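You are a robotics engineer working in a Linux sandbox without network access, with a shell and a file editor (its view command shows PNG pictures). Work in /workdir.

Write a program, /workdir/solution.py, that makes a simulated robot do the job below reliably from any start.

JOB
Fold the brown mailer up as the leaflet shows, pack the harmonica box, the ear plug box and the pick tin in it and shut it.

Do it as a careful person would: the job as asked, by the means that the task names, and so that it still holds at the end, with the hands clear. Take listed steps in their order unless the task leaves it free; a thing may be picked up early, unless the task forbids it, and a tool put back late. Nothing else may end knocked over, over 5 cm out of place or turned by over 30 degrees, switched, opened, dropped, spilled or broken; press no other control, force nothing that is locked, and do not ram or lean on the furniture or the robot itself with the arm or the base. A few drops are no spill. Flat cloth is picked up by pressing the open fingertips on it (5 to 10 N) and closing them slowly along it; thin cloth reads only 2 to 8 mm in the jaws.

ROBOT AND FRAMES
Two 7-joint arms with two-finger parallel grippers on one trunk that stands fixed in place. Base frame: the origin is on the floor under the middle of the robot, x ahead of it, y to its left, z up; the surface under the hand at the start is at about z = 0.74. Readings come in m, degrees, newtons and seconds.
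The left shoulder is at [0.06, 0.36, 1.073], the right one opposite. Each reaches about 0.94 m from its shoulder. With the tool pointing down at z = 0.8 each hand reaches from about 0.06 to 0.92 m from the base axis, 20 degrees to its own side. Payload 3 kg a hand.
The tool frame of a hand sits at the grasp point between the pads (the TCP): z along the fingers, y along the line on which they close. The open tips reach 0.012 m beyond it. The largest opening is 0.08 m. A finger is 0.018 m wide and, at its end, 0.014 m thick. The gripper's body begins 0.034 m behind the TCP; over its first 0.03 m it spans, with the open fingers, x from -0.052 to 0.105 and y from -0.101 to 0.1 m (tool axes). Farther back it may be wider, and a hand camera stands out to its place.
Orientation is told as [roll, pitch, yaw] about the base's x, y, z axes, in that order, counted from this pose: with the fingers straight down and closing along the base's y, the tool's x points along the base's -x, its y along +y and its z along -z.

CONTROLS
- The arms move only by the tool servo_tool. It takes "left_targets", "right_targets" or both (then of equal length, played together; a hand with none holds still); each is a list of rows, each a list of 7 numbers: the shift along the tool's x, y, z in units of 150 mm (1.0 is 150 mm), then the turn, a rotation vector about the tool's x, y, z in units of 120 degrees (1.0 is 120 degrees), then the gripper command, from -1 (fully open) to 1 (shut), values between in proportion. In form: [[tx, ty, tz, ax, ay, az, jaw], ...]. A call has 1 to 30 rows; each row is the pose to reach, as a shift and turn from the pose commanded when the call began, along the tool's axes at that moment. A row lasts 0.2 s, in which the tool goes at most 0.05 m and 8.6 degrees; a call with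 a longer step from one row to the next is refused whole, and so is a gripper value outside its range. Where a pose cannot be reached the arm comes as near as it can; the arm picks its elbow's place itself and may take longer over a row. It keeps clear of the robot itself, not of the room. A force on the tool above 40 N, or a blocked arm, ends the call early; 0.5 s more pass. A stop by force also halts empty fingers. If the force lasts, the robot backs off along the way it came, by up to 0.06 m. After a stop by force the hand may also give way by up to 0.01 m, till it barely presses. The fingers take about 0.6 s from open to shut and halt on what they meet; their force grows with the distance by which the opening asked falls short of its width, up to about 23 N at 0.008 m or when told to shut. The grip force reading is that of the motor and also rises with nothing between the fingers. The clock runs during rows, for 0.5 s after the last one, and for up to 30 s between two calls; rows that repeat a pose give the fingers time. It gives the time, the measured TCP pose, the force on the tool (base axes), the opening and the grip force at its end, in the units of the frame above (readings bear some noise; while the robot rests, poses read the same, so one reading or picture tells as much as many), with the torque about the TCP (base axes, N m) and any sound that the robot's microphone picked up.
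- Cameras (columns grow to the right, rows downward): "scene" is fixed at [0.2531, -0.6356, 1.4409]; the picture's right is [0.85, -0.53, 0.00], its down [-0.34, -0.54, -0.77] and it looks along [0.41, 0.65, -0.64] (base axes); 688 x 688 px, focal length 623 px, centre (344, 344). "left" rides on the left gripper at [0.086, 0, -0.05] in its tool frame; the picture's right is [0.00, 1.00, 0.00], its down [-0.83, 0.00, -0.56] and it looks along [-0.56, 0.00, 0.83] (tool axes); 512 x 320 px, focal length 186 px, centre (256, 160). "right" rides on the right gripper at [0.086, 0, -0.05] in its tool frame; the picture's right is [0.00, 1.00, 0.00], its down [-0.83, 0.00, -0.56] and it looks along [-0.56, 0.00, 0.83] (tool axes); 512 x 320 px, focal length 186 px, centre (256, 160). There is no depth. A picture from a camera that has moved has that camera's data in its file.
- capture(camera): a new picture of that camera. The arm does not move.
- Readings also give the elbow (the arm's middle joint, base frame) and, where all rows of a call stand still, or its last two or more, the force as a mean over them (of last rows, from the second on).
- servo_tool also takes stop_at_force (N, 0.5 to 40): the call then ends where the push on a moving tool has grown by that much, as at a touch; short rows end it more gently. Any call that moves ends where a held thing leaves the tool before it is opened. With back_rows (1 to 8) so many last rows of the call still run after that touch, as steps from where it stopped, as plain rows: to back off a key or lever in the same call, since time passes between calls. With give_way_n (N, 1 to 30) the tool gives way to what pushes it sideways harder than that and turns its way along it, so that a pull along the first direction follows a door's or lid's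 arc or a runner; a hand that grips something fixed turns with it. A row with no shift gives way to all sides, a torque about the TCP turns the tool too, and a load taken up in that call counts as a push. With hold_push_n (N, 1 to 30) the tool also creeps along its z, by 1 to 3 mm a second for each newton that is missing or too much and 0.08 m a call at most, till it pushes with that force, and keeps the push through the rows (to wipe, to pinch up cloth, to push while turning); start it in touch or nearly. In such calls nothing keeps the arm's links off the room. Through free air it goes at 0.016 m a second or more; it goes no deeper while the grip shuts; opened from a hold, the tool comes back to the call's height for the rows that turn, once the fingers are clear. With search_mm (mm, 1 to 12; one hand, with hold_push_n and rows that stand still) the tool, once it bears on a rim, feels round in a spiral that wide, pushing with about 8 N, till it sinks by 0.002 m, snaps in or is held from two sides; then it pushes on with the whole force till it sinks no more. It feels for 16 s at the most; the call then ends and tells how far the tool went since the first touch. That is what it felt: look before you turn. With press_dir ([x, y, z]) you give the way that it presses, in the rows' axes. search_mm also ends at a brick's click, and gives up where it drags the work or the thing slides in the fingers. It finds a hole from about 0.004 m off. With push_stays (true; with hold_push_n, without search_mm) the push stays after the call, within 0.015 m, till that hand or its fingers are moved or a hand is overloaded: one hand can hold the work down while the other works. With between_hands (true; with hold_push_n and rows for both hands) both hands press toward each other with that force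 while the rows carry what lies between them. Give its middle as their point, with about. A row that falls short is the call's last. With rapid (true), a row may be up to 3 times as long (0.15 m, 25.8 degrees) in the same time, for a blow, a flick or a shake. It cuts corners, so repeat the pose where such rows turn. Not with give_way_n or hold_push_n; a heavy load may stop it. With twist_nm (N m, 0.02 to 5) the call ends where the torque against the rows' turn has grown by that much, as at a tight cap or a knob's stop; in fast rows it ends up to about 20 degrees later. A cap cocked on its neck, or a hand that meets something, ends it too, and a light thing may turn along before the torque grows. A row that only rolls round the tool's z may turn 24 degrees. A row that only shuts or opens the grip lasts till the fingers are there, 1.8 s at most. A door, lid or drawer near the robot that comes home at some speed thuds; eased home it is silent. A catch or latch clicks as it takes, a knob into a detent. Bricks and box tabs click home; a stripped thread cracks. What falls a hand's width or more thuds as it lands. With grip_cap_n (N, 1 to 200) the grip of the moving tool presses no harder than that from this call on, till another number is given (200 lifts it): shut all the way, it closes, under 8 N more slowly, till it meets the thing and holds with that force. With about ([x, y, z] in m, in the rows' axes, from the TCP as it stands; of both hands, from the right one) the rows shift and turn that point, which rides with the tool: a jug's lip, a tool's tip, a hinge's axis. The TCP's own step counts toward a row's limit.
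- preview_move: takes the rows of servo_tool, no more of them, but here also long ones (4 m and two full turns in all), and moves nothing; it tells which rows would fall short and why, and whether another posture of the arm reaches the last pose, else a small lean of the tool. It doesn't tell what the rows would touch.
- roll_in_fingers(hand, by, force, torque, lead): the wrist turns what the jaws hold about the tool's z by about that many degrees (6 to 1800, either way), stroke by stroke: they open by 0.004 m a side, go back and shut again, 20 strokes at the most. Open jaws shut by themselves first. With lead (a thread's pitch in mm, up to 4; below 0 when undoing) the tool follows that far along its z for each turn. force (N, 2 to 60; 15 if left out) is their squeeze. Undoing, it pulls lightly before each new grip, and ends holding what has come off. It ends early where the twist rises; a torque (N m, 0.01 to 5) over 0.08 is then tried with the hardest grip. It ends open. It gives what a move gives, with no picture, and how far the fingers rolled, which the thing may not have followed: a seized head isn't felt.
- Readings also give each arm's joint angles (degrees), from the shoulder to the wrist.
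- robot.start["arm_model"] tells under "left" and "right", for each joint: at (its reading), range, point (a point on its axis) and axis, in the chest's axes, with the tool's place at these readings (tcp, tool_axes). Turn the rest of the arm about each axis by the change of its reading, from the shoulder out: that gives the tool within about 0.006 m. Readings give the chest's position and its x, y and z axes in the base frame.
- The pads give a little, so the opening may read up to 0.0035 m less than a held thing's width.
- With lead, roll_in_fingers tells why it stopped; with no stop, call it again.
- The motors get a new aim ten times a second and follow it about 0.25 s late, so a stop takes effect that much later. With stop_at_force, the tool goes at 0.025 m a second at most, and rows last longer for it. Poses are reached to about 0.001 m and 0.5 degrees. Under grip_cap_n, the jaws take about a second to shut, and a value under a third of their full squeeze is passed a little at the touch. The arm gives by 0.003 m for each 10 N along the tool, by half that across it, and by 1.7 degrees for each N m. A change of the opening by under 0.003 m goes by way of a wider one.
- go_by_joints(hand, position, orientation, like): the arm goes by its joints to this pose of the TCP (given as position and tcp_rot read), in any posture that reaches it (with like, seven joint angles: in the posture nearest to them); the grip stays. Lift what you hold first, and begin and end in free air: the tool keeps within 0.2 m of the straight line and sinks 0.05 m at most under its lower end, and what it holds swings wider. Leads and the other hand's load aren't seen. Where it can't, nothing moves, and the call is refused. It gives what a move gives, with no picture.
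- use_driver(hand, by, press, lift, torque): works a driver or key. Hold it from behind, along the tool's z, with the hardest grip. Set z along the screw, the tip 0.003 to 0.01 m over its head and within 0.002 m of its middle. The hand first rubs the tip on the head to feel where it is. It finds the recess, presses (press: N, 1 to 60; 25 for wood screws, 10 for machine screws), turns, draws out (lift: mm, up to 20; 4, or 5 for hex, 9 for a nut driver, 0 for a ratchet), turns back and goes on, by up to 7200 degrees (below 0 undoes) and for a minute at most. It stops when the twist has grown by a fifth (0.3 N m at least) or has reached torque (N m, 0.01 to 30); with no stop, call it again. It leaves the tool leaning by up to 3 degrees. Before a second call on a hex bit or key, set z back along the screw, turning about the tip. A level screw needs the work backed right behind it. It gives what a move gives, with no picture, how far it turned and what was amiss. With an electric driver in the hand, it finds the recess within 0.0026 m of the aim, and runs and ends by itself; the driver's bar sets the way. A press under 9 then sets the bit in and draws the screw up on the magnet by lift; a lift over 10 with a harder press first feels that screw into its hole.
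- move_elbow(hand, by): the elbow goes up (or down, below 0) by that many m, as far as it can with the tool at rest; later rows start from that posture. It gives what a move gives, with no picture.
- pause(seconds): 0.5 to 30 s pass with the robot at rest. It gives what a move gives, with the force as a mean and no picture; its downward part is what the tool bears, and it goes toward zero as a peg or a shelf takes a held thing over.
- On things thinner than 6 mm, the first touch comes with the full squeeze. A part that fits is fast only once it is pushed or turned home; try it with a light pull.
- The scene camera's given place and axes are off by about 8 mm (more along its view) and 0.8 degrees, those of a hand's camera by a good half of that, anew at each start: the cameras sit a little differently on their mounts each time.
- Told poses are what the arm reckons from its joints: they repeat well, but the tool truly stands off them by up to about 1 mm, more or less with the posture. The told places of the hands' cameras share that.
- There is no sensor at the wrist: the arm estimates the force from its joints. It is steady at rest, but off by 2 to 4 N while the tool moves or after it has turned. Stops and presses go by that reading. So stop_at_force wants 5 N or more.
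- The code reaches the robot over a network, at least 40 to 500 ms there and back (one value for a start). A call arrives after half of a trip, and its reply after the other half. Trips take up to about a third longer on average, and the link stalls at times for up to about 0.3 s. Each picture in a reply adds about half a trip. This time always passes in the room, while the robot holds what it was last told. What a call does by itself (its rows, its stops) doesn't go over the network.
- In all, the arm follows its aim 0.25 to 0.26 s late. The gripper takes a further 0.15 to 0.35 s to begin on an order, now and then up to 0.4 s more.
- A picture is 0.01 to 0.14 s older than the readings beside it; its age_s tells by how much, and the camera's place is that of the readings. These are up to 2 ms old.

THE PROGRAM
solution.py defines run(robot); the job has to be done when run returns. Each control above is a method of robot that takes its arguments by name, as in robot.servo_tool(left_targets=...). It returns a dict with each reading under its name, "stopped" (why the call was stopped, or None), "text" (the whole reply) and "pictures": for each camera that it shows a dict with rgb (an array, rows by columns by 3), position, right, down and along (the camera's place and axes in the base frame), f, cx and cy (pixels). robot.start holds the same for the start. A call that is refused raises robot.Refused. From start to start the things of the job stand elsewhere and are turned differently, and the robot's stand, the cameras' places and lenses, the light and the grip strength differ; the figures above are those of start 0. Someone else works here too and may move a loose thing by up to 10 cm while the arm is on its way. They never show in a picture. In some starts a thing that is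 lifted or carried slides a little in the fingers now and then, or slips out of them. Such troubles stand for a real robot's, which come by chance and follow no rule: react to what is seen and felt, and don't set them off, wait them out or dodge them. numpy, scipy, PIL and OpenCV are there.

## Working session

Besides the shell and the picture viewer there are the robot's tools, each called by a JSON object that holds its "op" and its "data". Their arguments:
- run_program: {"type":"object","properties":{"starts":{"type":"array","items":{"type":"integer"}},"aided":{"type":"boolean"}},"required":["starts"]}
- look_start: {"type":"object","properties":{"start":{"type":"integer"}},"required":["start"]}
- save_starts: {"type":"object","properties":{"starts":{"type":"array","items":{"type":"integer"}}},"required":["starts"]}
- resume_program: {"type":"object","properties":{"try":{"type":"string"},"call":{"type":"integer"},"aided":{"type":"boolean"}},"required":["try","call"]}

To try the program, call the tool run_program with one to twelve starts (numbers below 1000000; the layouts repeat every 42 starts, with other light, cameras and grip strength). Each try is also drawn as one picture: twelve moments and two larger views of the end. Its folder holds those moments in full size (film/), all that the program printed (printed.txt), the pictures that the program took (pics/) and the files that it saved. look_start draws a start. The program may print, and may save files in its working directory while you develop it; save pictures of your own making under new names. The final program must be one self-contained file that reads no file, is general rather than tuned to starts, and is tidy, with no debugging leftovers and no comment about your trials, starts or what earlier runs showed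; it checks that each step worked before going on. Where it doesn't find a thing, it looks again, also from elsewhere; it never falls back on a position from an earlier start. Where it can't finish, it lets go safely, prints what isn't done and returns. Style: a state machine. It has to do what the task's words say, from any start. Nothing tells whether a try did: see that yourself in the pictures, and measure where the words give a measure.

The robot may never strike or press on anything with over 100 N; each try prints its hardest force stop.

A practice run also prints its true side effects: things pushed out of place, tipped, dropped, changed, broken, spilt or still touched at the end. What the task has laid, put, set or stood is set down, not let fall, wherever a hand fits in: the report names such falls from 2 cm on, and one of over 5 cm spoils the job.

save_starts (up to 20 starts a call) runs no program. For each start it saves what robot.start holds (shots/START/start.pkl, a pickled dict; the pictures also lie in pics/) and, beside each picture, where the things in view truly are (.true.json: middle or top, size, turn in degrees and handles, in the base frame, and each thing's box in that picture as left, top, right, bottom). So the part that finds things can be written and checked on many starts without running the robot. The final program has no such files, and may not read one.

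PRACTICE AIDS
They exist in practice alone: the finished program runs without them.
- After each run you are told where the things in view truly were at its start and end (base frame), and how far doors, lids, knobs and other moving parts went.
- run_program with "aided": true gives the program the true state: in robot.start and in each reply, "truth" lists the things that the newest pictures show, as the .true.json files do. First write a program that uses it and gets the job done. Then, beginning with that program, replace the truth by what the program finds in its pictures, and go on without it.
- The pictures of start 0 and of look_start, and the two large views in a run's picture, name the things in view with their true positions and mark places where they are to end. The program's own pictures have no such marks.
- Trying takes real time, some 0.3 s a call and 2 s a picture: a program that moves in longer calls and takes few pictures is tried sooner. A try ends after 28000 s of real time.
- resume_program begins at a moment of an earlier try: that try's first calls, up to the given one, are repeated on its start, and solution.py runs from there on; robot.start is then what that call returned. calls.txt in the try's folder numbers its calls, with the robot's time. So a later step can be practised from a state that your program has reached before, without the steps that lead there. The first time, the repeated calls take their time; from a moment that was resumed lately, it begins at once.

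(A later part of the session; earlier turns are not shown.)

```bash
cd /workdir && cat dev/dbg.py dev/vsim.py dev/many.sh dev/sumlog.py
```

```text
# ======== development wrapper: logs only, the program itself never sees the truth
import pickle as _pk, builtins as _b, time as _time, sys as _sys, base64 as _b64
SHORT={'front':'FW','back':'BW','lid':'LID','flap':'TF'}; _LONG={'front':'front wall','back':'back wall','lid':'lid','flap':'tuck flap'}
for _h in HANDS:
    for _k,_s,_l in (('front ear','FE','front ear'),('back ear','BE','back ear'),('wing','W','lid wing'),('outer','O','outer wall'),('top','T','wall top'),('inner','I','inner wall')):
        SHORT[_h+' '+_k]=_h[0].upper()+_s; _LONG[_h+' '+_k]=_h+' '+_l
RESUME=None; ENTER=lambda i,blob,first:None; SHOT=lambda t:None; UNTIL=99
_lf=_sys.stdout if globals().get('SIM') else open('log.txt','w')
def log(*a): _b.print(*a,file=_lf,flush=True)
def print(*a): log(*a); globals().get('SIM') or _b.print(*a)
class _D: n=0; T={}; seen={}; k=0; i=0; pose=''; cpu=0; ST={}; rec=None if globals().get('SIM') else open('rec.pkl','wb')
def _f(v,d=0): return ' '.join(f'{x:.{d}f}' for x in v)
def _true():
    m=_D.T.get('brown mailer')
    if not m: return None
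    s={k:_D.T['brown mailer '+l]['now'] for k,l in _LONG.items() if 'brown mailer '+l in _D.T}
    return dict(s,x=m['centre'][0]*1000,y=m['centre'][1]*1000,yaw=wrap(m['yaw']+90,60),tilt=m['tilt'])
_call=Arms.call
def _dcall(self,control,**k):
    r=_call(self,control,**k); _D.n+=1; _D.T.update({t['name']:t for t in r.get('truth') or []})
    if _D.rec: _pk.dump((control,k,{a:b for a,b in r.items() if a!='pictures'}),_D.rec); _D.rec.flush()
    if control=='capture': return r
    _D.k+=1; R=self.reading; o=f"  {_D.i}.{_D.k} #{_D.n} t={R['t']:.0f}"
    for h in HANDS:
        F=R[h+'_wrist_force']; o+=f" {h[0].upper() if h+'_targets' in k else h[0]}{self.width(h):.0f}"+(f"[{_f(F)}]" if np.linalg.norm(F)>7 else '')
    t=_true()
    if t:
        ch={n:t[n] for n in SHORT if n in t and abs(t[n]-_D.seen.get(n,0))>2.5}; _D.seen.update(ch); o+=' '+' '.join(f'{SHORT[n]}={v:.0f}' for n,v in ch.items())
        p=_f([t[k] for k in POSE]); o+=' | '+p if p!=_D.pose else ''; _D.pose=p
    ex=[l[:150] for l in r['text'].split('\n') if l.startswith(('stopped','heard')) or 'out of reach' in l]
    con=[c for c in r.get('contacts','').replace(' box','').replace(' plug','').replace(' tin','').split() if not re.fullmatch(r'([A-Z]+|base)~([A-Z]+|base):\d+',c)]
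    log(o,*['NOTE '+e.replace('out of reach, approached as far as the arm can','OOR').split('; the comm')[0].split('(the read')[0] for e in ex],*con); SHOT(f'{_D.i}.{_D.k}')
    return r
Arms.call=_dcall
_loc=Eyes.locate
def _dloc(self,*a,**k):
    t0=_time.process_time(); p0=self.frame.pose; f=_loc(self,*a,**k); t=_true()
    log(f"  loc #{_D.n} q={f.quality:.2f}/{sum(map(len,f.support.values()))} moved {_f(self.frame.pose-p0)}",*([f"err {_f([f.state[k]-t[k] for k in POSE[:3]],1)}"] if t else [])); return f
Eyes.locate=_dloc
_meas=Eyes.measure
def _dmeas(self,panel,*a,**k):
    v=_meas(self,panel,*a,**k); t=_true() or {}; s=edge_support(self.views,self.state)[panel]
    log(f"  meas {SHORT[panel]}={v:.0f} ({s.sum():.0f}/{len(s)}) true {t.get(panel,np.nan):.0f}"); return v
Eyes.measure=_dmeas
_ft=find_thing
def find_thing(view,state,name,*a):
    p=_ft(view,state,name,*a); t=_D.T.get(name)
    if name in _D.name: log('  thing',name,'None' if p is None else _f(p),*(['true',_f(np.array(t['centre'])*1000),_f([t['yaw'],t.get('tilt',0)])] if t else []))
    return p
def _dump(job):
    e=job.eyes; g=job.grip
    return _pk.dumps(dict(i=_D.i,n=_D.n,aim={h:tuple(w) for h,w in job.arms.aim.items()},eyes={k:v for k,v in e.__dict__.items() if k not in('arms','views')},grip=g and (g.hold,g.frame.pose,g.angle),presser=job.presser))
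_so=states_of
def states_of(job):
    S=_so(job); first=0; seen=set()
    if RESUME:
        d=_pk.loads(RESUME); first=d['i']; job.arms.aim={h:Way(*w) for h,w in d['aim'].items()}; job.eyes.__dict__.update(d['eyes']); job.presser=d['presser']
        g=d['grip']; job.grip=g and FrontGrip(g[0],Frame(*g[1]),g[2])
    def wrapped(i,name,step):
        def f():
            if i<first and not seen: return True
            if i not in seen: _D.k=0
            _D.i,_D.name=i,name; ENTER(i,_dump(job),i not in seen); _D.ST.setdefault(i,_dump(job)); seen.add(i)
            if _D.rec: _pk.dump(_D.ST,open('state.pkl','wb'))
            if i>UNTIL: return 'done'
            log('--',i,name,f'#{_D.n}'); r=step()
            if i==0: t=_true(); log('  survey',_f(job.eyes.frame.pose,1),t and 'true '+_f([t[k] for k in POSE[:3]],1),'corner',job.eyes.table_corner,{k[0]:_f(v) for k,v in job.eyes.things.items()})
            if isinstance(r,str) or not r: log('  AGAIN',name,r)
            return r
        return f
    return {name:(wrapped(i,name,step),n) for i,(name,(step,n)) in enumerate(S.items())}
_run=run
def run(robot):
    if _D.rec: _pk.dump(('start',{},{a:b for a,b in robot.start.items() if a!='pictures'}),_D.rec)
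    _run(robot); t=_true()
    if t: log('END',' '.join(f'{SHORT[n]}={t[n]:.0f}' for n in SHORT if n in t))
"""Stand-in robot with pictures. usage: vsim.py START [FROM:TO] [key=value ...]"""
import sys,os,glob,time; sys.path.insert(0,'/workdir/dev')
os.environ['OPENBLAS_NUM_THREADS']='1'
from sim import *
cv2.setNumThreads(1)
def source(): return ''.join(open(f).read() for f in sorted(glob.glob('/workdir/src/*.py')))+open('/workdir/dev/dbg.py').read()
CAM=np.array([[0,1,0],[-.8267,0,-.5626],[-.5626,0,.8267]]).T
class VSim(Sim):
    def __init__(s,g,start,**k):
        s.g=g; s.rng=np.random.default_rng(start); s.hook=lambda:None; super().__init__(start,**k)
        s.mount={h:(s.rng.normal(size=3)*[.003,.003,.004],rmat(np.radians(s.rng.normal(size=3)*.3))) for h in s.cmd}
    def servo_tool(s,**k):
        for h in s.cmd:
            x=np.array(k.get(h+'_targets',[[0]*7])); x=np.vstack([np.zeros(7),x]); R=Rot.from_rotvec(x[:,3:6]*120,degrees=True)
            if len(x)>31 or np.linalg.norm(np.diff(x[:,:3],axis=0),axis=1).max()*150>50 or np.degrees((R[:-1].inv()*R[1:]).magnitude()).max()>8.6 or abs(x[:,6]).max()>1: raise Refused('bad rows')
        s.hook(); return super().servo_tool(**k)
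    def pause(s,seconds):
        r=super().pause(seconds); i=s.names.index('BW')
        if seconds>6 and s.d.qpos[s.qa[i]]>np.radians(143):
            s.rest[i]=92; s.mx[i]=160
            for n in('LBE','RBE'): j=s.names.index(n); s.rest[j]=-40; s.mx[j]=70
        return r
    def cardpolys(s):
        out=[]; g=s.g
        for n,pan in g['PANELS'].items():
            k='base' if n=='floor' else g['SHORT'][n]; B=s.d.body(k); W=lambda P,z:np.c_[np.array(P)-PAN[k][1],np.full(len(P),z)]/1000@B.xmat.reshape(3,3).T+B.xpos
            a,b=W(pan.outline,1.5),W(pan.outline,-1.5); out+=[(a[::-1],(195,160,120)),(b,(175,130,90))]
            out+=[(np.array([a[i-1],a[i],b[i],b[i-1]]),(160,125,90)) for i in range(len(a))]
            if k=='base': out+=[(W(P,1.6),(80,60,40)) for P in g['SLOTS']]
        return out
    def capture(s,camera):
        r=s.reply(); B=s.d.body(camera); R=B.xmat.reshape(3,3); e=B.xpos+R@[.086,0,-.05]; C=R@CAM; dp,dR=s.mount[camera]; et,Ct=e+C@dp,C@dR
        k=2; im=np.full((320*k,512*k,3),(120,96,82),'u1'); zb=np.zeros(im.shape[:2],'f4'); f=186.3*k; c=np.array([256*k-.5,160*k-.5]); sun=np.array([-.3,-.4,.87])
        for n in PAN: s.col[n]=None
        own=[camera[0]+'.'+n for n in('cam','stalk')]; keep={n:s.col[n] for n in own}; s.col.update(dict.fromkeys(own))
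        PP=s.polys(())+s.cardpolys(); s.col.update(keep); s.col.update(dict.fromkeys(PAN,(190,145,95)))
        for P,col in PP:
            n=np.cross(P-P[0],np.roll(P,-1,0)-P[0]).sum(0); n/=np.linalg.norm(n)+1e-15; Q=(P-et)@Ct; nc=n@Ct; d=nc@Q[0]
            if d>-1e-5 or Q[:,2].max()<.02: continue
            if Q[:,2].min()<.02:
                o=[]
                for a,b in zip(Q,np.roll(Q,-1,0)):
                    if a[2]>=.02: o.append(a)
                    if (a[2]>=.02)!=(b[2]>=.02): o.append(a+(b-a)*(.02-a[2])/(b[2]-a[2]))
                Q=np.array(o)
            q=Q[:,:2]/Q[:,2:]*f+c; lo=np.maximum(np.floor(q.min(0)),0).astype(int); hi=np.minimum(np.ceil(q.max(0))+1,im.shape[1::-1]).astype(int)
            if (hi<=lo).any(): continue
            mk=np.zeros((hi-lo)[::-1],'u1'); cv2.fillPoly(mk,[np.round((q-lo)*16).astype('i4')],1,8,4)
            w=((nc[0]*(np.arange(lo[0],hi[0])-c[0])/f/d).astype('f4')+((nc[1]*(np.arange(lo[1],hi[1])-c[1])/f+nc[2])/d).astype('f4')[:,None]).clip(1/Q[:,2].max(),1/Q[:,2].min())
            Z=zb[lo[1]:hi[1],lo[0]:hi[0]]; ok=(mk>0)&(w>Z); Z[ok]=w[ok]; im[lo[1]:hi[1],lo[0]:hi[0]][ok]=np.array(col)*(.62+.38*(n@sun))
        im=cv2.GaussianBlur(cv2.resize(im.astype('f4'),(512,320),interpolation=cv2.INTER_AREA),(0,0),.6)+s.rng.normal(size=(320,512,3))*1.2
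        r['pictures']={camera:dict(rgb=im.clip(0,255).astype('u1'),position=e.copy(),right=C[:,0],down=C[:,1],along=C[:,2],f=186.3,cx=256.,cy=160.)}; return r
class Stop(BaseException): pass
def main(start,span_=':',tags='',views='',kw='',patch='',tag='',cols=6):
    start=int(start); a,b=span_.split(':'); d=f'/workdir/tmp/s{start}{tag}'; os.makedirs(d,exist_ok=True); os.chdir(d)
    open('sol.py','w').write(source()); g={'__name__':'sol','SIM':True}; exec(compile(source(),d+'/sol.py','exec'),g)
    S=VSim(g,start,**eval('dict(%s)'%kw)); vk=eval('dict(%s)'%views); exec(patch,{**globals(),'S':S,'g':g})
    if a: S.restore(f'{a}.st'); g['RESUME']=open(f'{a}.js','rb').read()
    def enter(i,blob,first):
        if first and not (a and i==int(a)): S.dump(f'{i}.st'); open(f'{i}.js','wb').write(blob)
        if b and i>int(b): raise Stop
    g['ENTER']=enter; g['SHOT']=lambda t:S.shot(t,**vk) if t in tags.split(',') else None
    try: g['run'](S)
    except Stop: pass
    finally:
        if S.frames: S.save(int(cols))
if __name__=='__main__':
    main(*[x for x in sys.argv[1:] if '=' not in x],**dict(x.split('=',1) for x in sys.argv[1:] if '=' in x))
# many.sh "starts" FROM:TO [more args]
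cd /workdir; S="$1"; R="$2"; shift; shift
echo $S | tr ' ' '\n' | xargs -P2 -I{} sh -c 'n=$1; shift; python3 dev/vsim.py $n "$@" > tmp/$n.log 2>&1' _ {} "$R" "$@"
import sys,re
for n in sys.argv[1:]:
    out={}; notes=[]
    for l in open(f'/workdir/tmp/{n}.log'):
        m=re.match(r'  (\d+\.\d+) ',l)
        if m:
            for k,f in re.findall(r'(\S+):(-?\d+)',l):
                f=int(f)
                if k.startswith('NEAR'):
                    if f<-14: continue
                elif re.search(r'[lr]\.(tip|root)',k) and not re.search('leaflet|shirts|wall',k): continue
                elif f<3 and not re.search('leaflet|shirts|ear|pick|harm',k): continue
                if f>out.get(k,(-99,))[0]: out[k]=(f,m[1])
            if 'NOTE stopped' in l: notes.append('STOP@'+m[1])
        elif re.search('AGAIN|Stopped|Error',l): notes.append(l.strip()[:90])
        elif l.startswith('END'): notes.append(' '.join(l.split()[1:5]))
        elif 'err' in l:
            e=[abs(float(x)) for x in l.split('err')[1].split()]
            if max(e)>2.5: notes.append(l.strip())
    print(n,*[f'{k}:{f}@{w}' for k,(f,w) in out.items()],'|',*notes)
```

```bash
cd /workdir && time python3 dev/vsim.py 10 6: > tmp/10.log 2>&1; python3 dev/sumlog.py 10; grep -E "^--|meas|AGAIN|Stopped|Error|END|thing" tmp/10.log | cut -c1-120 | tail -60
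```

```text
10 RW~r.cam:3@10.2 LW~l.cam:6@12.2 LT~l.body:51@14.19 | Stopped at "roll in the left wall": the tab of the left wall has not clicked home. FW=67 BW=90 LID=0 TF=0
-- 6 crease the back wall #0
  meas BW=25 (6/13) true 26
-- 7 raise the back wall #10
  meas BW=63 (22/60) true 64
-- 8 set the back wall #22
  meas BW=90 (19/27) true 98
-- 9 fold the right front ear #29
  meas FW=59 (69/111) true 61
  meas RFE=89 (36/52) true 86
-- 10 fold the right back ear #44
  meas RBE=83 (59/86) true 81
-- 11 fold the left front ear #51
  meas FW=87 (61/84) true 87
  meas LFE=86 (40/54) true 87
-- 12 fold the left back ear #66
  meas LBE=78 (18/62) true 81
-- 13 straighten the back wall #73
  meas BW=86 (24/43) true 86
-- 14 roll in the left wall #79
  meas LO=86 (47/69) true 86
Stopped at "roll in the left wall": the tab of the left wall has not clicked home.
END FW=67 BW=90 LID=0 TF=0 LFE=87 LBE=90 LW=-0 LO=46 LT=92 LI=91 RFE=83 RBE=79 RW=-1 RO=-0 RT=-0 RI=0
real	0m39.842s
user	0m39.479s
sys	0m0.100s
```

```bash
cd /workdir && cat dev/sim.py | cut -c1-260 | head -170
```

```text
"""My own rough stand-in for the robot, for planning motions."""
import numpy as np, mujoco, cv2, sys, pickle
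from scipy.spatial.transform import Rotation as Rot
from scipy.spatial import ConvexHull
sys.path.insert(0,'/workdir/dev')
import tools
R0=np.diag([-1.,1.,-1.])
def rmat(v): return Rot.from_rotvec(v).as_matrix()
def rvec(R): return Rot.from_matrix(R).as_rotvec()
def rect(x0,x1,y0,y1): return [(x0,y0),(x1,y0),(x1,y1),(x0,y1)]
# name: parent, pivot, axis, crease length, outline
PAN={'base':(None,(0,0),None,0,rect(-49,49,-88.2,88.2)),
 'FW':('base',(-49,0),(0,1,0),170,rect(-123,-49,-86,86)),
 'BW':('base',(49,0),(0,-1,0),170,rect(49,122.1,-86,86)),
 'LID':('BW',(122.1,0),(0,-1,0),154,rect(122.1,216.6,-78,78)),
 'TF':('LID',(216.6,0),(0,-1,0),144,[(216.6,-72),(257,-72),(275,-65),(282,-47),(282,47),(275,65),(257,72),(216.6,72)])}
for n,s in(('L',1),('R',-1)):
    m=lambda P,sx=1:[(sx*x,s*y) for x,y in P]
    ear=[(52.5,84.8),(119.5,84.8),(119,104),(104,129),(56,129),(52.5,125)]
    PAN[n+'FE']=('FW',(-86,s*84.8),(s,0,0),67,m(ear,-1))
    PAN[n+'BE']=('BW',(86,s*84.8),(s,0,0),67,m(ear))
    PAN[n+'O']=('base',(0,s*88.2),(s,0,0),100,m(rect(-50.5,50.5,88.2,161.3)))
    PAN[n+'T']=(n+'O',(0,s*161.3),(s,0,0),101,m(rect(-46,46,161.3,168.1)))
    PAN[n+'I']=(n+'T',(0,s*168.1),(s,0,0),92,m([(-46,168.1),(46,168.1),(43,239.3),(-43,239.3)]))
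    PAN[n+'W']=('LID',(168,s*77.2),(s,0,0),84,m([(126,77.2),(209,77.2),(186,140.5),(165,140.5),(146,121),(133,100)]))
LONG={'FW':'front wall','BW':'back wall','LID':'lid','TF':'tuck flap'}
for n,w in(('L','left'),('R','right')):
    LONG.update({n+'FE':w+' front ear',n+'BE':w+' back ear',n+'O':w+' outer wall',n+'T':w+' wall top',n+'I':w+' inner wall',n+'W':w+' lid wing'})
def slab(P,t=1.5): return np.array([(x,y,z) for x,y in P for z in(-t,t)],float)
def stack(L): return np.array([(sx*x,y,z) for z,x,y0,y1 in L for sx in(-1,1) for y in(y0,y1)],float)
def cyl(r,z0,z1,n=12): return np.array([(r*np.cos(a),r*np.sin(a),z) for a in np.arange(n)*2*np.pi/n for z in(z0,z1)])
def box(c,h,R=np.eye(3)): return np.array([(a,b,d) for a in(-1,1) for b in(-1,1) for d in(-1,1)])*h@R.T+c
Rs=rmat([0,np.radians(55),0])
HAND={'body':stack([(-34,17,-92,92),(-40,21,-101,100),(-85,26,-103,100),(-104,31,-96,70)]),'l7':cyl(44,-108,-290),
 'pilot':stack([(-108,22,-88,0),(-140,22,-88,0)]),
 'blk':box([-40,0,-65],[12,16,21]),'cam':box([86,0,-50],[14,14,14],Rs),'stalk':box([52,0,-74],[5,5,35],Rs)}
FING={'tip':stack([(12,8.7,0,13.5),(-6,8.8,0,14.5)]),'root':stack([(-6,8.8,8,14.5),(-27,10.5,17,26),(-36,10.5,17,26)])}
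ITEMS={'harmonica box':(106,32,22,.05,(40,70,170)),'ear plug box':(68,48,18,.02,(40,150,70)),'pick tin':(61,37,17,.02,(200,40,40))}
class Refused(Exception): pass
def fk(mod,q):
    R=np.eye(3); t=np.zeros(3); P=[];Ax=[]
    for p,a,d in zip(mod['point'],mod['axis'],np.radians(np.array(q)-mod['at'])):
        p=np.array(p);a=np.array(a); P.append(R@p+t); Ax.append(R@a)
        r=rmat(a*d); t=t+R@(p-r@p); R=R@r
    o=np.array([0,0,1.073])
    return R@mod['tcp']+t+o,R@np.array(mod['tool_axes']).T,np.array(P)+o,np.array(Ax)
def ik(mod,q,p,R):
    rg=np.array(mod['range']); q=np.array(q,float); mid=rg.mean(1); hw=(rg[:,1]-rg[:,0])/2
    for it in range(40):
        t,Rc,P,Ax=fk(mod,q); e=np.r_[p-t,0.3*rvec(R@Rc.T)]
        if it>1 and np.abs(e).max()<3e-4: break
        J=np.vstack([np.cross(Ax,t-P).T,0.3*Ax.T]); Ji=J.T@np.linalg.inv(J@J.T+1e-4*np.eye(6))
        g=-np.sign(q-mid)*np.radians(np.maximum(0,np.abs(q-mid)-hw+20))*.12*(it<1)
        q=np.clip(q+np.clip(np.degrees(Ji@e+(np.eye(7)-Ji@J)@g),-12,12),rg[:,0],rg[:,1])
    return q,np.linalg.norm(e)
from scipy.spatial import cKDTree
def cloud(V,step):
    H=ConvexHull(V); out=[]
    for a,b,c in V[H.simplices]:
        n=int(max(np.linalg.norm(a-b),np.linalg.norm(a-c),np.linalg.norm(b-c))/step)+1
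        out+=[a+(b-a)*i/n+(c-a)*j/n for i in range(n+1) for j in range(n+1-i)]
    out=np.array(out); return out[np.unique(np.round(out/step),axis=0,return_index=True)[1]]/1000
CL={k:cloud(V,14) for k,V in {**HAND,'tip':box([0,0,-11],[9,20,23]),'wrist':cyl(52,-125,50),'fore':cyl(55,0,390)}.items()}; CN=np.concatenate([[k]*len(v) for k,v in CL.items()])
def zto(z): z=z/np.linalg.norm(z); x=np.cross(z,[.3,.1,.9]); x/=np.linalg.norm(x); return np.array([x,np.cross(z,x),z])
def armcloud(mod,q):
    t,R,P,Ax=fk(mod,q)
    return np.vstack([v@zto(Ax[5])+P[5] if k=='wrist' else v@zto(P[3]-P[5])+P[5] if k=='fore' else v@R.T+t for k,v in CL.items()])
def clearance(mod,q):
    a,b=armcloud(mod['left'],q['left']),armcloud(mod['right'],q['right']); d,j=cKDTree(a).query(b,distance_upper_bound=.06); i=d.argmin()
    return (d[i]*1000,CN[j[i]]+'/'+CN[i]) if d[i]<1 else (60,'')
class Sim:
    Refused=Refused
    def __init__(s,start=1,pose=None,mu_f=0.6,mu_c=0.5,mu_t=0.55,kk=1.0,angles=None,lock=(),items=True,noslip=3):
        T=tools.truth(start); st=tools.start(start); s.mod=st['arm_model']; s.kk=kk
        s.meshes={}; s.col={}
        def geom(name,V,col,cls,mass=None):
            s.meshes[name]=V/1000; s.col[name]=col
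            return f'<geom name="{name}" type="mesh" mesh="{name}" class="{cls}"'+(f' mass="{mass}"' if mass else '')+'/>'
        def body(n):
            par,pv,ax,L,P=PAN[n]; V=slab(P)-[*pv,0]
            g=geom(n,V,(190,145,95),'card',max(ConvexHull(P).volume*0.5e-6,5e-4))+''.join(body(k) for k in PAN if PAN[k][0]==n)
            if par is None: return g
            d=(np.array(pv)-PAN[par][1])/1000
            return f'<body name="{n}" pos="{d[0]} {d[1]} 0"><joint name="{n}" axis="{ax[0]} {ax[1]} {ax[2]}" range="-160 160" damping="{L*3e-5}" armature="2e-5" frictionloss="{L*5e-5}"/>{g}</body>'
        if pose is None: pose=(*T['brown mailer']['centre'][:2],T['brown mailer']['yaw']+90)
        sh=np.array(T.get('folded blue baby shirt',{'centre':[.545,-.295,.77]})['centre']); s.off=off=sh-[.545,-.295,.77]+{8:(-.05,0,0),16:(-.05,.05,0),18:(-.05,.05,0),25:(.1,.05,0),33:(0,.1,0),38:(-.05,0,0)}.get(start,0)
        if start==34: T.update({'ear plug box':dict(centre=[.36,-.05],yaw=70),'pick tin':dict(centre=[.58,.02],yaw=120)})
        x=f'<body name="base" pos="{pose[0]} {pose[1]} 0.7415" euler="0 0 {pose[2]}"><freejoint name="base"/>{body("base")}</body>'
        s.boxes={}
        def sbox(n,c,h,col,cls='table',e=''):
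            s.boxes[n]=np.array(h); s.col[n]=col
            return f'<geom name="{n}" type="box" pos="{c[0]} {c[1]} {c[2]}" size="{h[0]} {h[1]} {h[2]}" class="{cls}" {e}/>'
        x+='<geom name="table" type="plane" pos="0 0 0.74" size="2 2 .1" class="table"/>'
        x+=sbox('tabletop',off+[.655,-.3,.72],[.3,.73,.0195],(225,195,130),e='contype="0" conaffinity="0"')
        x+=sbox('shirts',off+[.55,-.295,.76],[.093,.083,.02],(70,120,170))+sbox('leaflet',off+[.775,-.225,.873],[.004,.21,.15],(230,230,230),e='euler="0 28 0"')
        x+=sbox('roomwall',off+[1.0,0,1.2],[.02,1,.46],None)
        for n,(a,b,c,m,col) in ITEMS.items():
            if items and n in T:
                t=T[n]; x+=f'<body name="{n}" pos="{t["centre"][0]} {t["centre"][1]} {0.74+c/2000}" euler="0 0 {t["yaw"]}"><freejoint name="{n}"/>'+sbox(n,[0,0,0],np.array([a,b,c])/2000,col,'card',f'mass="{m}"')+'</body>'
        eq=''
        for h in('left','right'):
            H=h[0]; p=st[h+'_position']
            x+=f'<body name="{h}" pos="{p[0]} {p[1]} {p[2]}" quat="0 0 1 0" gravcomp="1"><freejoint name="{h}"/><inertial pos="0 0 0" mass="3" diaginertia=".03 .03 .03"/>'
            for k,V in HAND.items(): x+=geom(H+'.'+k,V,(50,50,50) if k in('cam','stalk','blk') else (225,225,240) if h=='left' else (240,225,225),'hand')
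            for sg,f in((1,'p'),(-1,'m')):
                x+=f'<body name="{H}{f}" gravcomp="1"><joint name="{H}{f}" type="slide" axis="0 {sg} 0" range="0 0.0402" damping="60" armature="0.3"/>'+''.join(geom(f'{H}.{k}{f}',V*[1,sg,1],(60,60,60) if k=='tip' else (170,170,170),'finger',.01) for k,V in FIN
            x+='</body>'; eq+=f'<joint joint1="{H}p" joint2="{H}m" solref="0.004 1"/>'
            x+=f'<body name="{H}w" mocap="true" pos="0 {2 if H=="l" else -2} 2">'+geom(H+'.wrist',cyl(52,-125,50),(200,200,200),'arm'+H)+'</body>'
            x+=f'<body name="{H}f" mocap="true" pos="1 {2 if H=="l" else -2} 2">'+geom(H+'.fore',cyl(55,0,390),(200,200,200),'arm'+H)+'</body>'
        ex=''.join(f'<exclude body1="{a}" body2="{b}"/>' for h in('left','right') for a,b in((h[0]+'p',h[0]+'m'),(h,h[0]+'w'),(h,h[0]+'f')))
        xml=f'''<mujoco><option timestep="0.002" integrator="implicitfast" cone="elliptic" impratio="5" noslip_iterations="{noslip}"/>
<default><geom solref="0.005 1" solimp="0.97 0.995 0.001"/><default class="card"><geom friction="{mu_c}"/></default><default class="table"><geom friction="{mu_t}" priority="1"/></default>
<default class="hand"><geom friction="0.6" priority="2"/></default><default class="arml"><geom friction="0.6"/></default><default class="armr"><geom friction="0.6"/></default><default class="finger"><geom friction="{mu_f}" priority="2"/></default></default>
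<asset>{''.join(f'<mesh name="{n}" vertex="{" ".join("%.5f"%v for v in V.ravel())}"/>' for n,V in s.meshes.items())}</asset>
<worldbody>{x}</worldbody><contact>{ex}</contact><equality>{eq}{''.join(f'<connect name="{n}lock" body1="{n}I" body2="base" anchor="0 {sg*.073} 0" active="false" solref="0.02 1"/>' for n,sg in(("L",1),("R",-1)))}</equality></mujoco>'''
        s.m=m=mujoco.MjModel.from_xml_string(xml); s.d=d=mujoco.MjData(m)
        for n,sg in(('L',1),('R',-1)): m.eq_data[m.eq(n+'lock').id,3:6]=[0,sg*.0814,0]
        s.names=[n for n in PAN if n!='base']; s.jid=[m.joint(n).id for n in s.names]; s.qa=m.jnt_qposadr[s.jid]; s.L=np.array([PAN[n][3] for n in s.names]); s.mx=np.zeros(16); s.rest=np.zeros(16)
        for n,v in (angles or {}).items():
            i=s.names.index(n); v=v if isinstance(v,tuple) else (v,v/.6+14); d.qpos[s.qa[i]]=np.radians(v[0]); s.mx[i]=v[1]; s.rest[i]=.59*max(0,v[1]-14)
        for n in lock: d.eq_active[m.eq(n+'lock').id]=1
        s.cmd={h:[np.array(st[h+'_position']),R0.copy(),0.08] for h in('left','right')}; s.q={h:np.array(s.mod[h]['at']) for h in s.cmd}; s.cap={h:23 for h in s.cmd}
        s.F={h:np.zeros(3) for h in s.cmd}; s.con={}; s.near=(60,''); s.sound=[]; s.frames=[]; s.fast=1; s.path=[]; s.stage=''; s.home=None
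        s.hid={h:(m.body(h).id,m.jnt_dofadr[m.joint(h).id],m.jnt_qposadr[m.joint(h[0]+'p').id],m.jnt_dofadr[m.joint(h[0]+'p').id]) for h in s.cmd}
        for h,(b,v,_,_) in s.hid.items(): m.dof_damping[v:v+3]=130; m.dof_damping[v+3:v+6]=2
        s.gn=[m.geom(i).name for i in range(m.ngeom)]
        mujoco.mj_forward(m,d); s.play({},0.3); s.con={}; s.start=s.reply(); s.start['arm_model']=s.mod
    def play(s,tg,dur):
        m,d=s.m,s.d; n=max(1,int(round(dur/0.004))); a={h:[c[0].copy(),c[1].copy(),c[2]] for h,c in s.cmd.items()}
        qs={}; dq=np.zeros(3); f6=np.zeros(6)
        for h in s.cmd:
            t=tg.get(h,a[h]); q0=np.roll(Rot.from_matrix(a[h][1]).as_quat(),1); q1=np.roll(Rot.from_matrix(t[1]).as_quat(),1)
            qs[h]=(a[h][0],t[0]-a[h][0],q0,q1*np.sign(q0@q1)-q0,t[2]); s.cmd[h]=list(t)
            if h in tg or d.time==0:
                s.q[h],e=ik(s.mod[h],s.q[h],t[0],t[1])
                if e>2e-3: s.con[(h,'UNREACH')]=max(s.con.get((h,'UNREACH'),0),e*1000)
                _,_,P,Ax=fk(s.mod[h],s.q[h])
                for k,z in(('w',Ax[5]),('f',P[3]-P[5])):
                    i=m.body(h[0]+k).mocapid[0]; d.mocap_pos[i]=P[5]; mujoco.mju_quatZ2Vec(d.mocap_quat[i],z/np.linalg.norm(z))
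        if tg:
            s.path.append((s.stage,{h:(c[0].copy(),c[1].copy()) for h,c in s.cmd.items()},s.home)); s.home=None
            for h in tg:
                if s.q[h][5]<8: s.con[(h,'J6LOW')]=max(s.con.get((h,'J6LOW'),0),10-s.q[h][5])
        if tg: s.near=min(s.near,clearance(s.mod,s.q))
        for i in range(n):
            u=(i+1)/n
            for h,(p0,dp,q0,dqq,g) in qs.items():
                b,v,fq,fv=s.hid[h]; R=d.xmat[b].reshape(3,3); e=p0+dp*u-d.xpos[b]; z=R[:,2]
                F=e*[2000,1500,2700]; s.F[h]=-F+130*d.qvel[v:v+3]; q=q0+dqq*u; mujoco.mju_normalize4(q); mujoco.mju_subQuat(dq,q,d.xquat[b])
                d.qfrc_applied[v:v+3]=F; d.qfrc_applied[v+3:v+6]=34*dq
                d.qfrc_applied[fv:fv+2]=min(23,max(-s.cap[h],2900*((g if g>1e-4 else -.008)-d.qpos[fq]-d.qpos[fq+1])))
                m.dof_damping[fv:fv+2]=max(60,abs(d.qfrc_applied[fv])/0.067)
            if i%5==0:
                th=np.degrees(d.qpos[s.qa]); s.mx=np.maximum(s.mx,th)
                s.mx=np.maximum(s.mx,-th); rg=14+.41*np.maximum(0,s.mx-14); ri=14+.48*np.maximum(0,s.mx-14); s.rest=np.clip(s.rest,th-ri,th+ri)
                d_=.545*th-s.rest; s.rest+=np.where((d_*th>0)&(np.abs(th)>20),d_,0)*.02/3*s.fast
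                m.qpos_spring[s.qa]=np.radians(s.rest); m.jnt_stiffness[s.jid]=s.kk*s.L/170*np.interp(s.mx,[14,64,90,150],[.12,.09,.082,.075])/np.radians(rg)
                for k,sg in(('L',1),('R',-1)):
                    e=m.eq(k+'lock').id
                    if not d.eq_active[e]:
                        B=d.body(k+'I'); Z=d.body('base'); tip=(B.xpos+B.xmat.reshape(3,3)[:,1]*sg*.073-Z.xpos)@Z.xmat.reshape(3,3)
                        if tip[1]*sg>.079 and tip[1]*sg<.083 and tip[2]<.005 and max(f[2] for f in s.F.values())>25: d.eq_active[e]=1; s.sound.append('click')
                tot={}
                for j in range(d.ncon):
                    g1,g2=d.contact.geom[j]; k=tuple(sorted((s.gn[g1],s.gn[g2])))
                    if 'table' in k and '.' not in k[0]: continue
                    mujoco.mj_contactForce(m,d,j,f6); tot[k]=tot.get(k,0)+f6[0]
                for k,f in tot.items(): s.con[k]=max(s.con.get(k,0),f)
            mujoco.mj_step(m,d,2)
    def reply(s,stopped=None):
```

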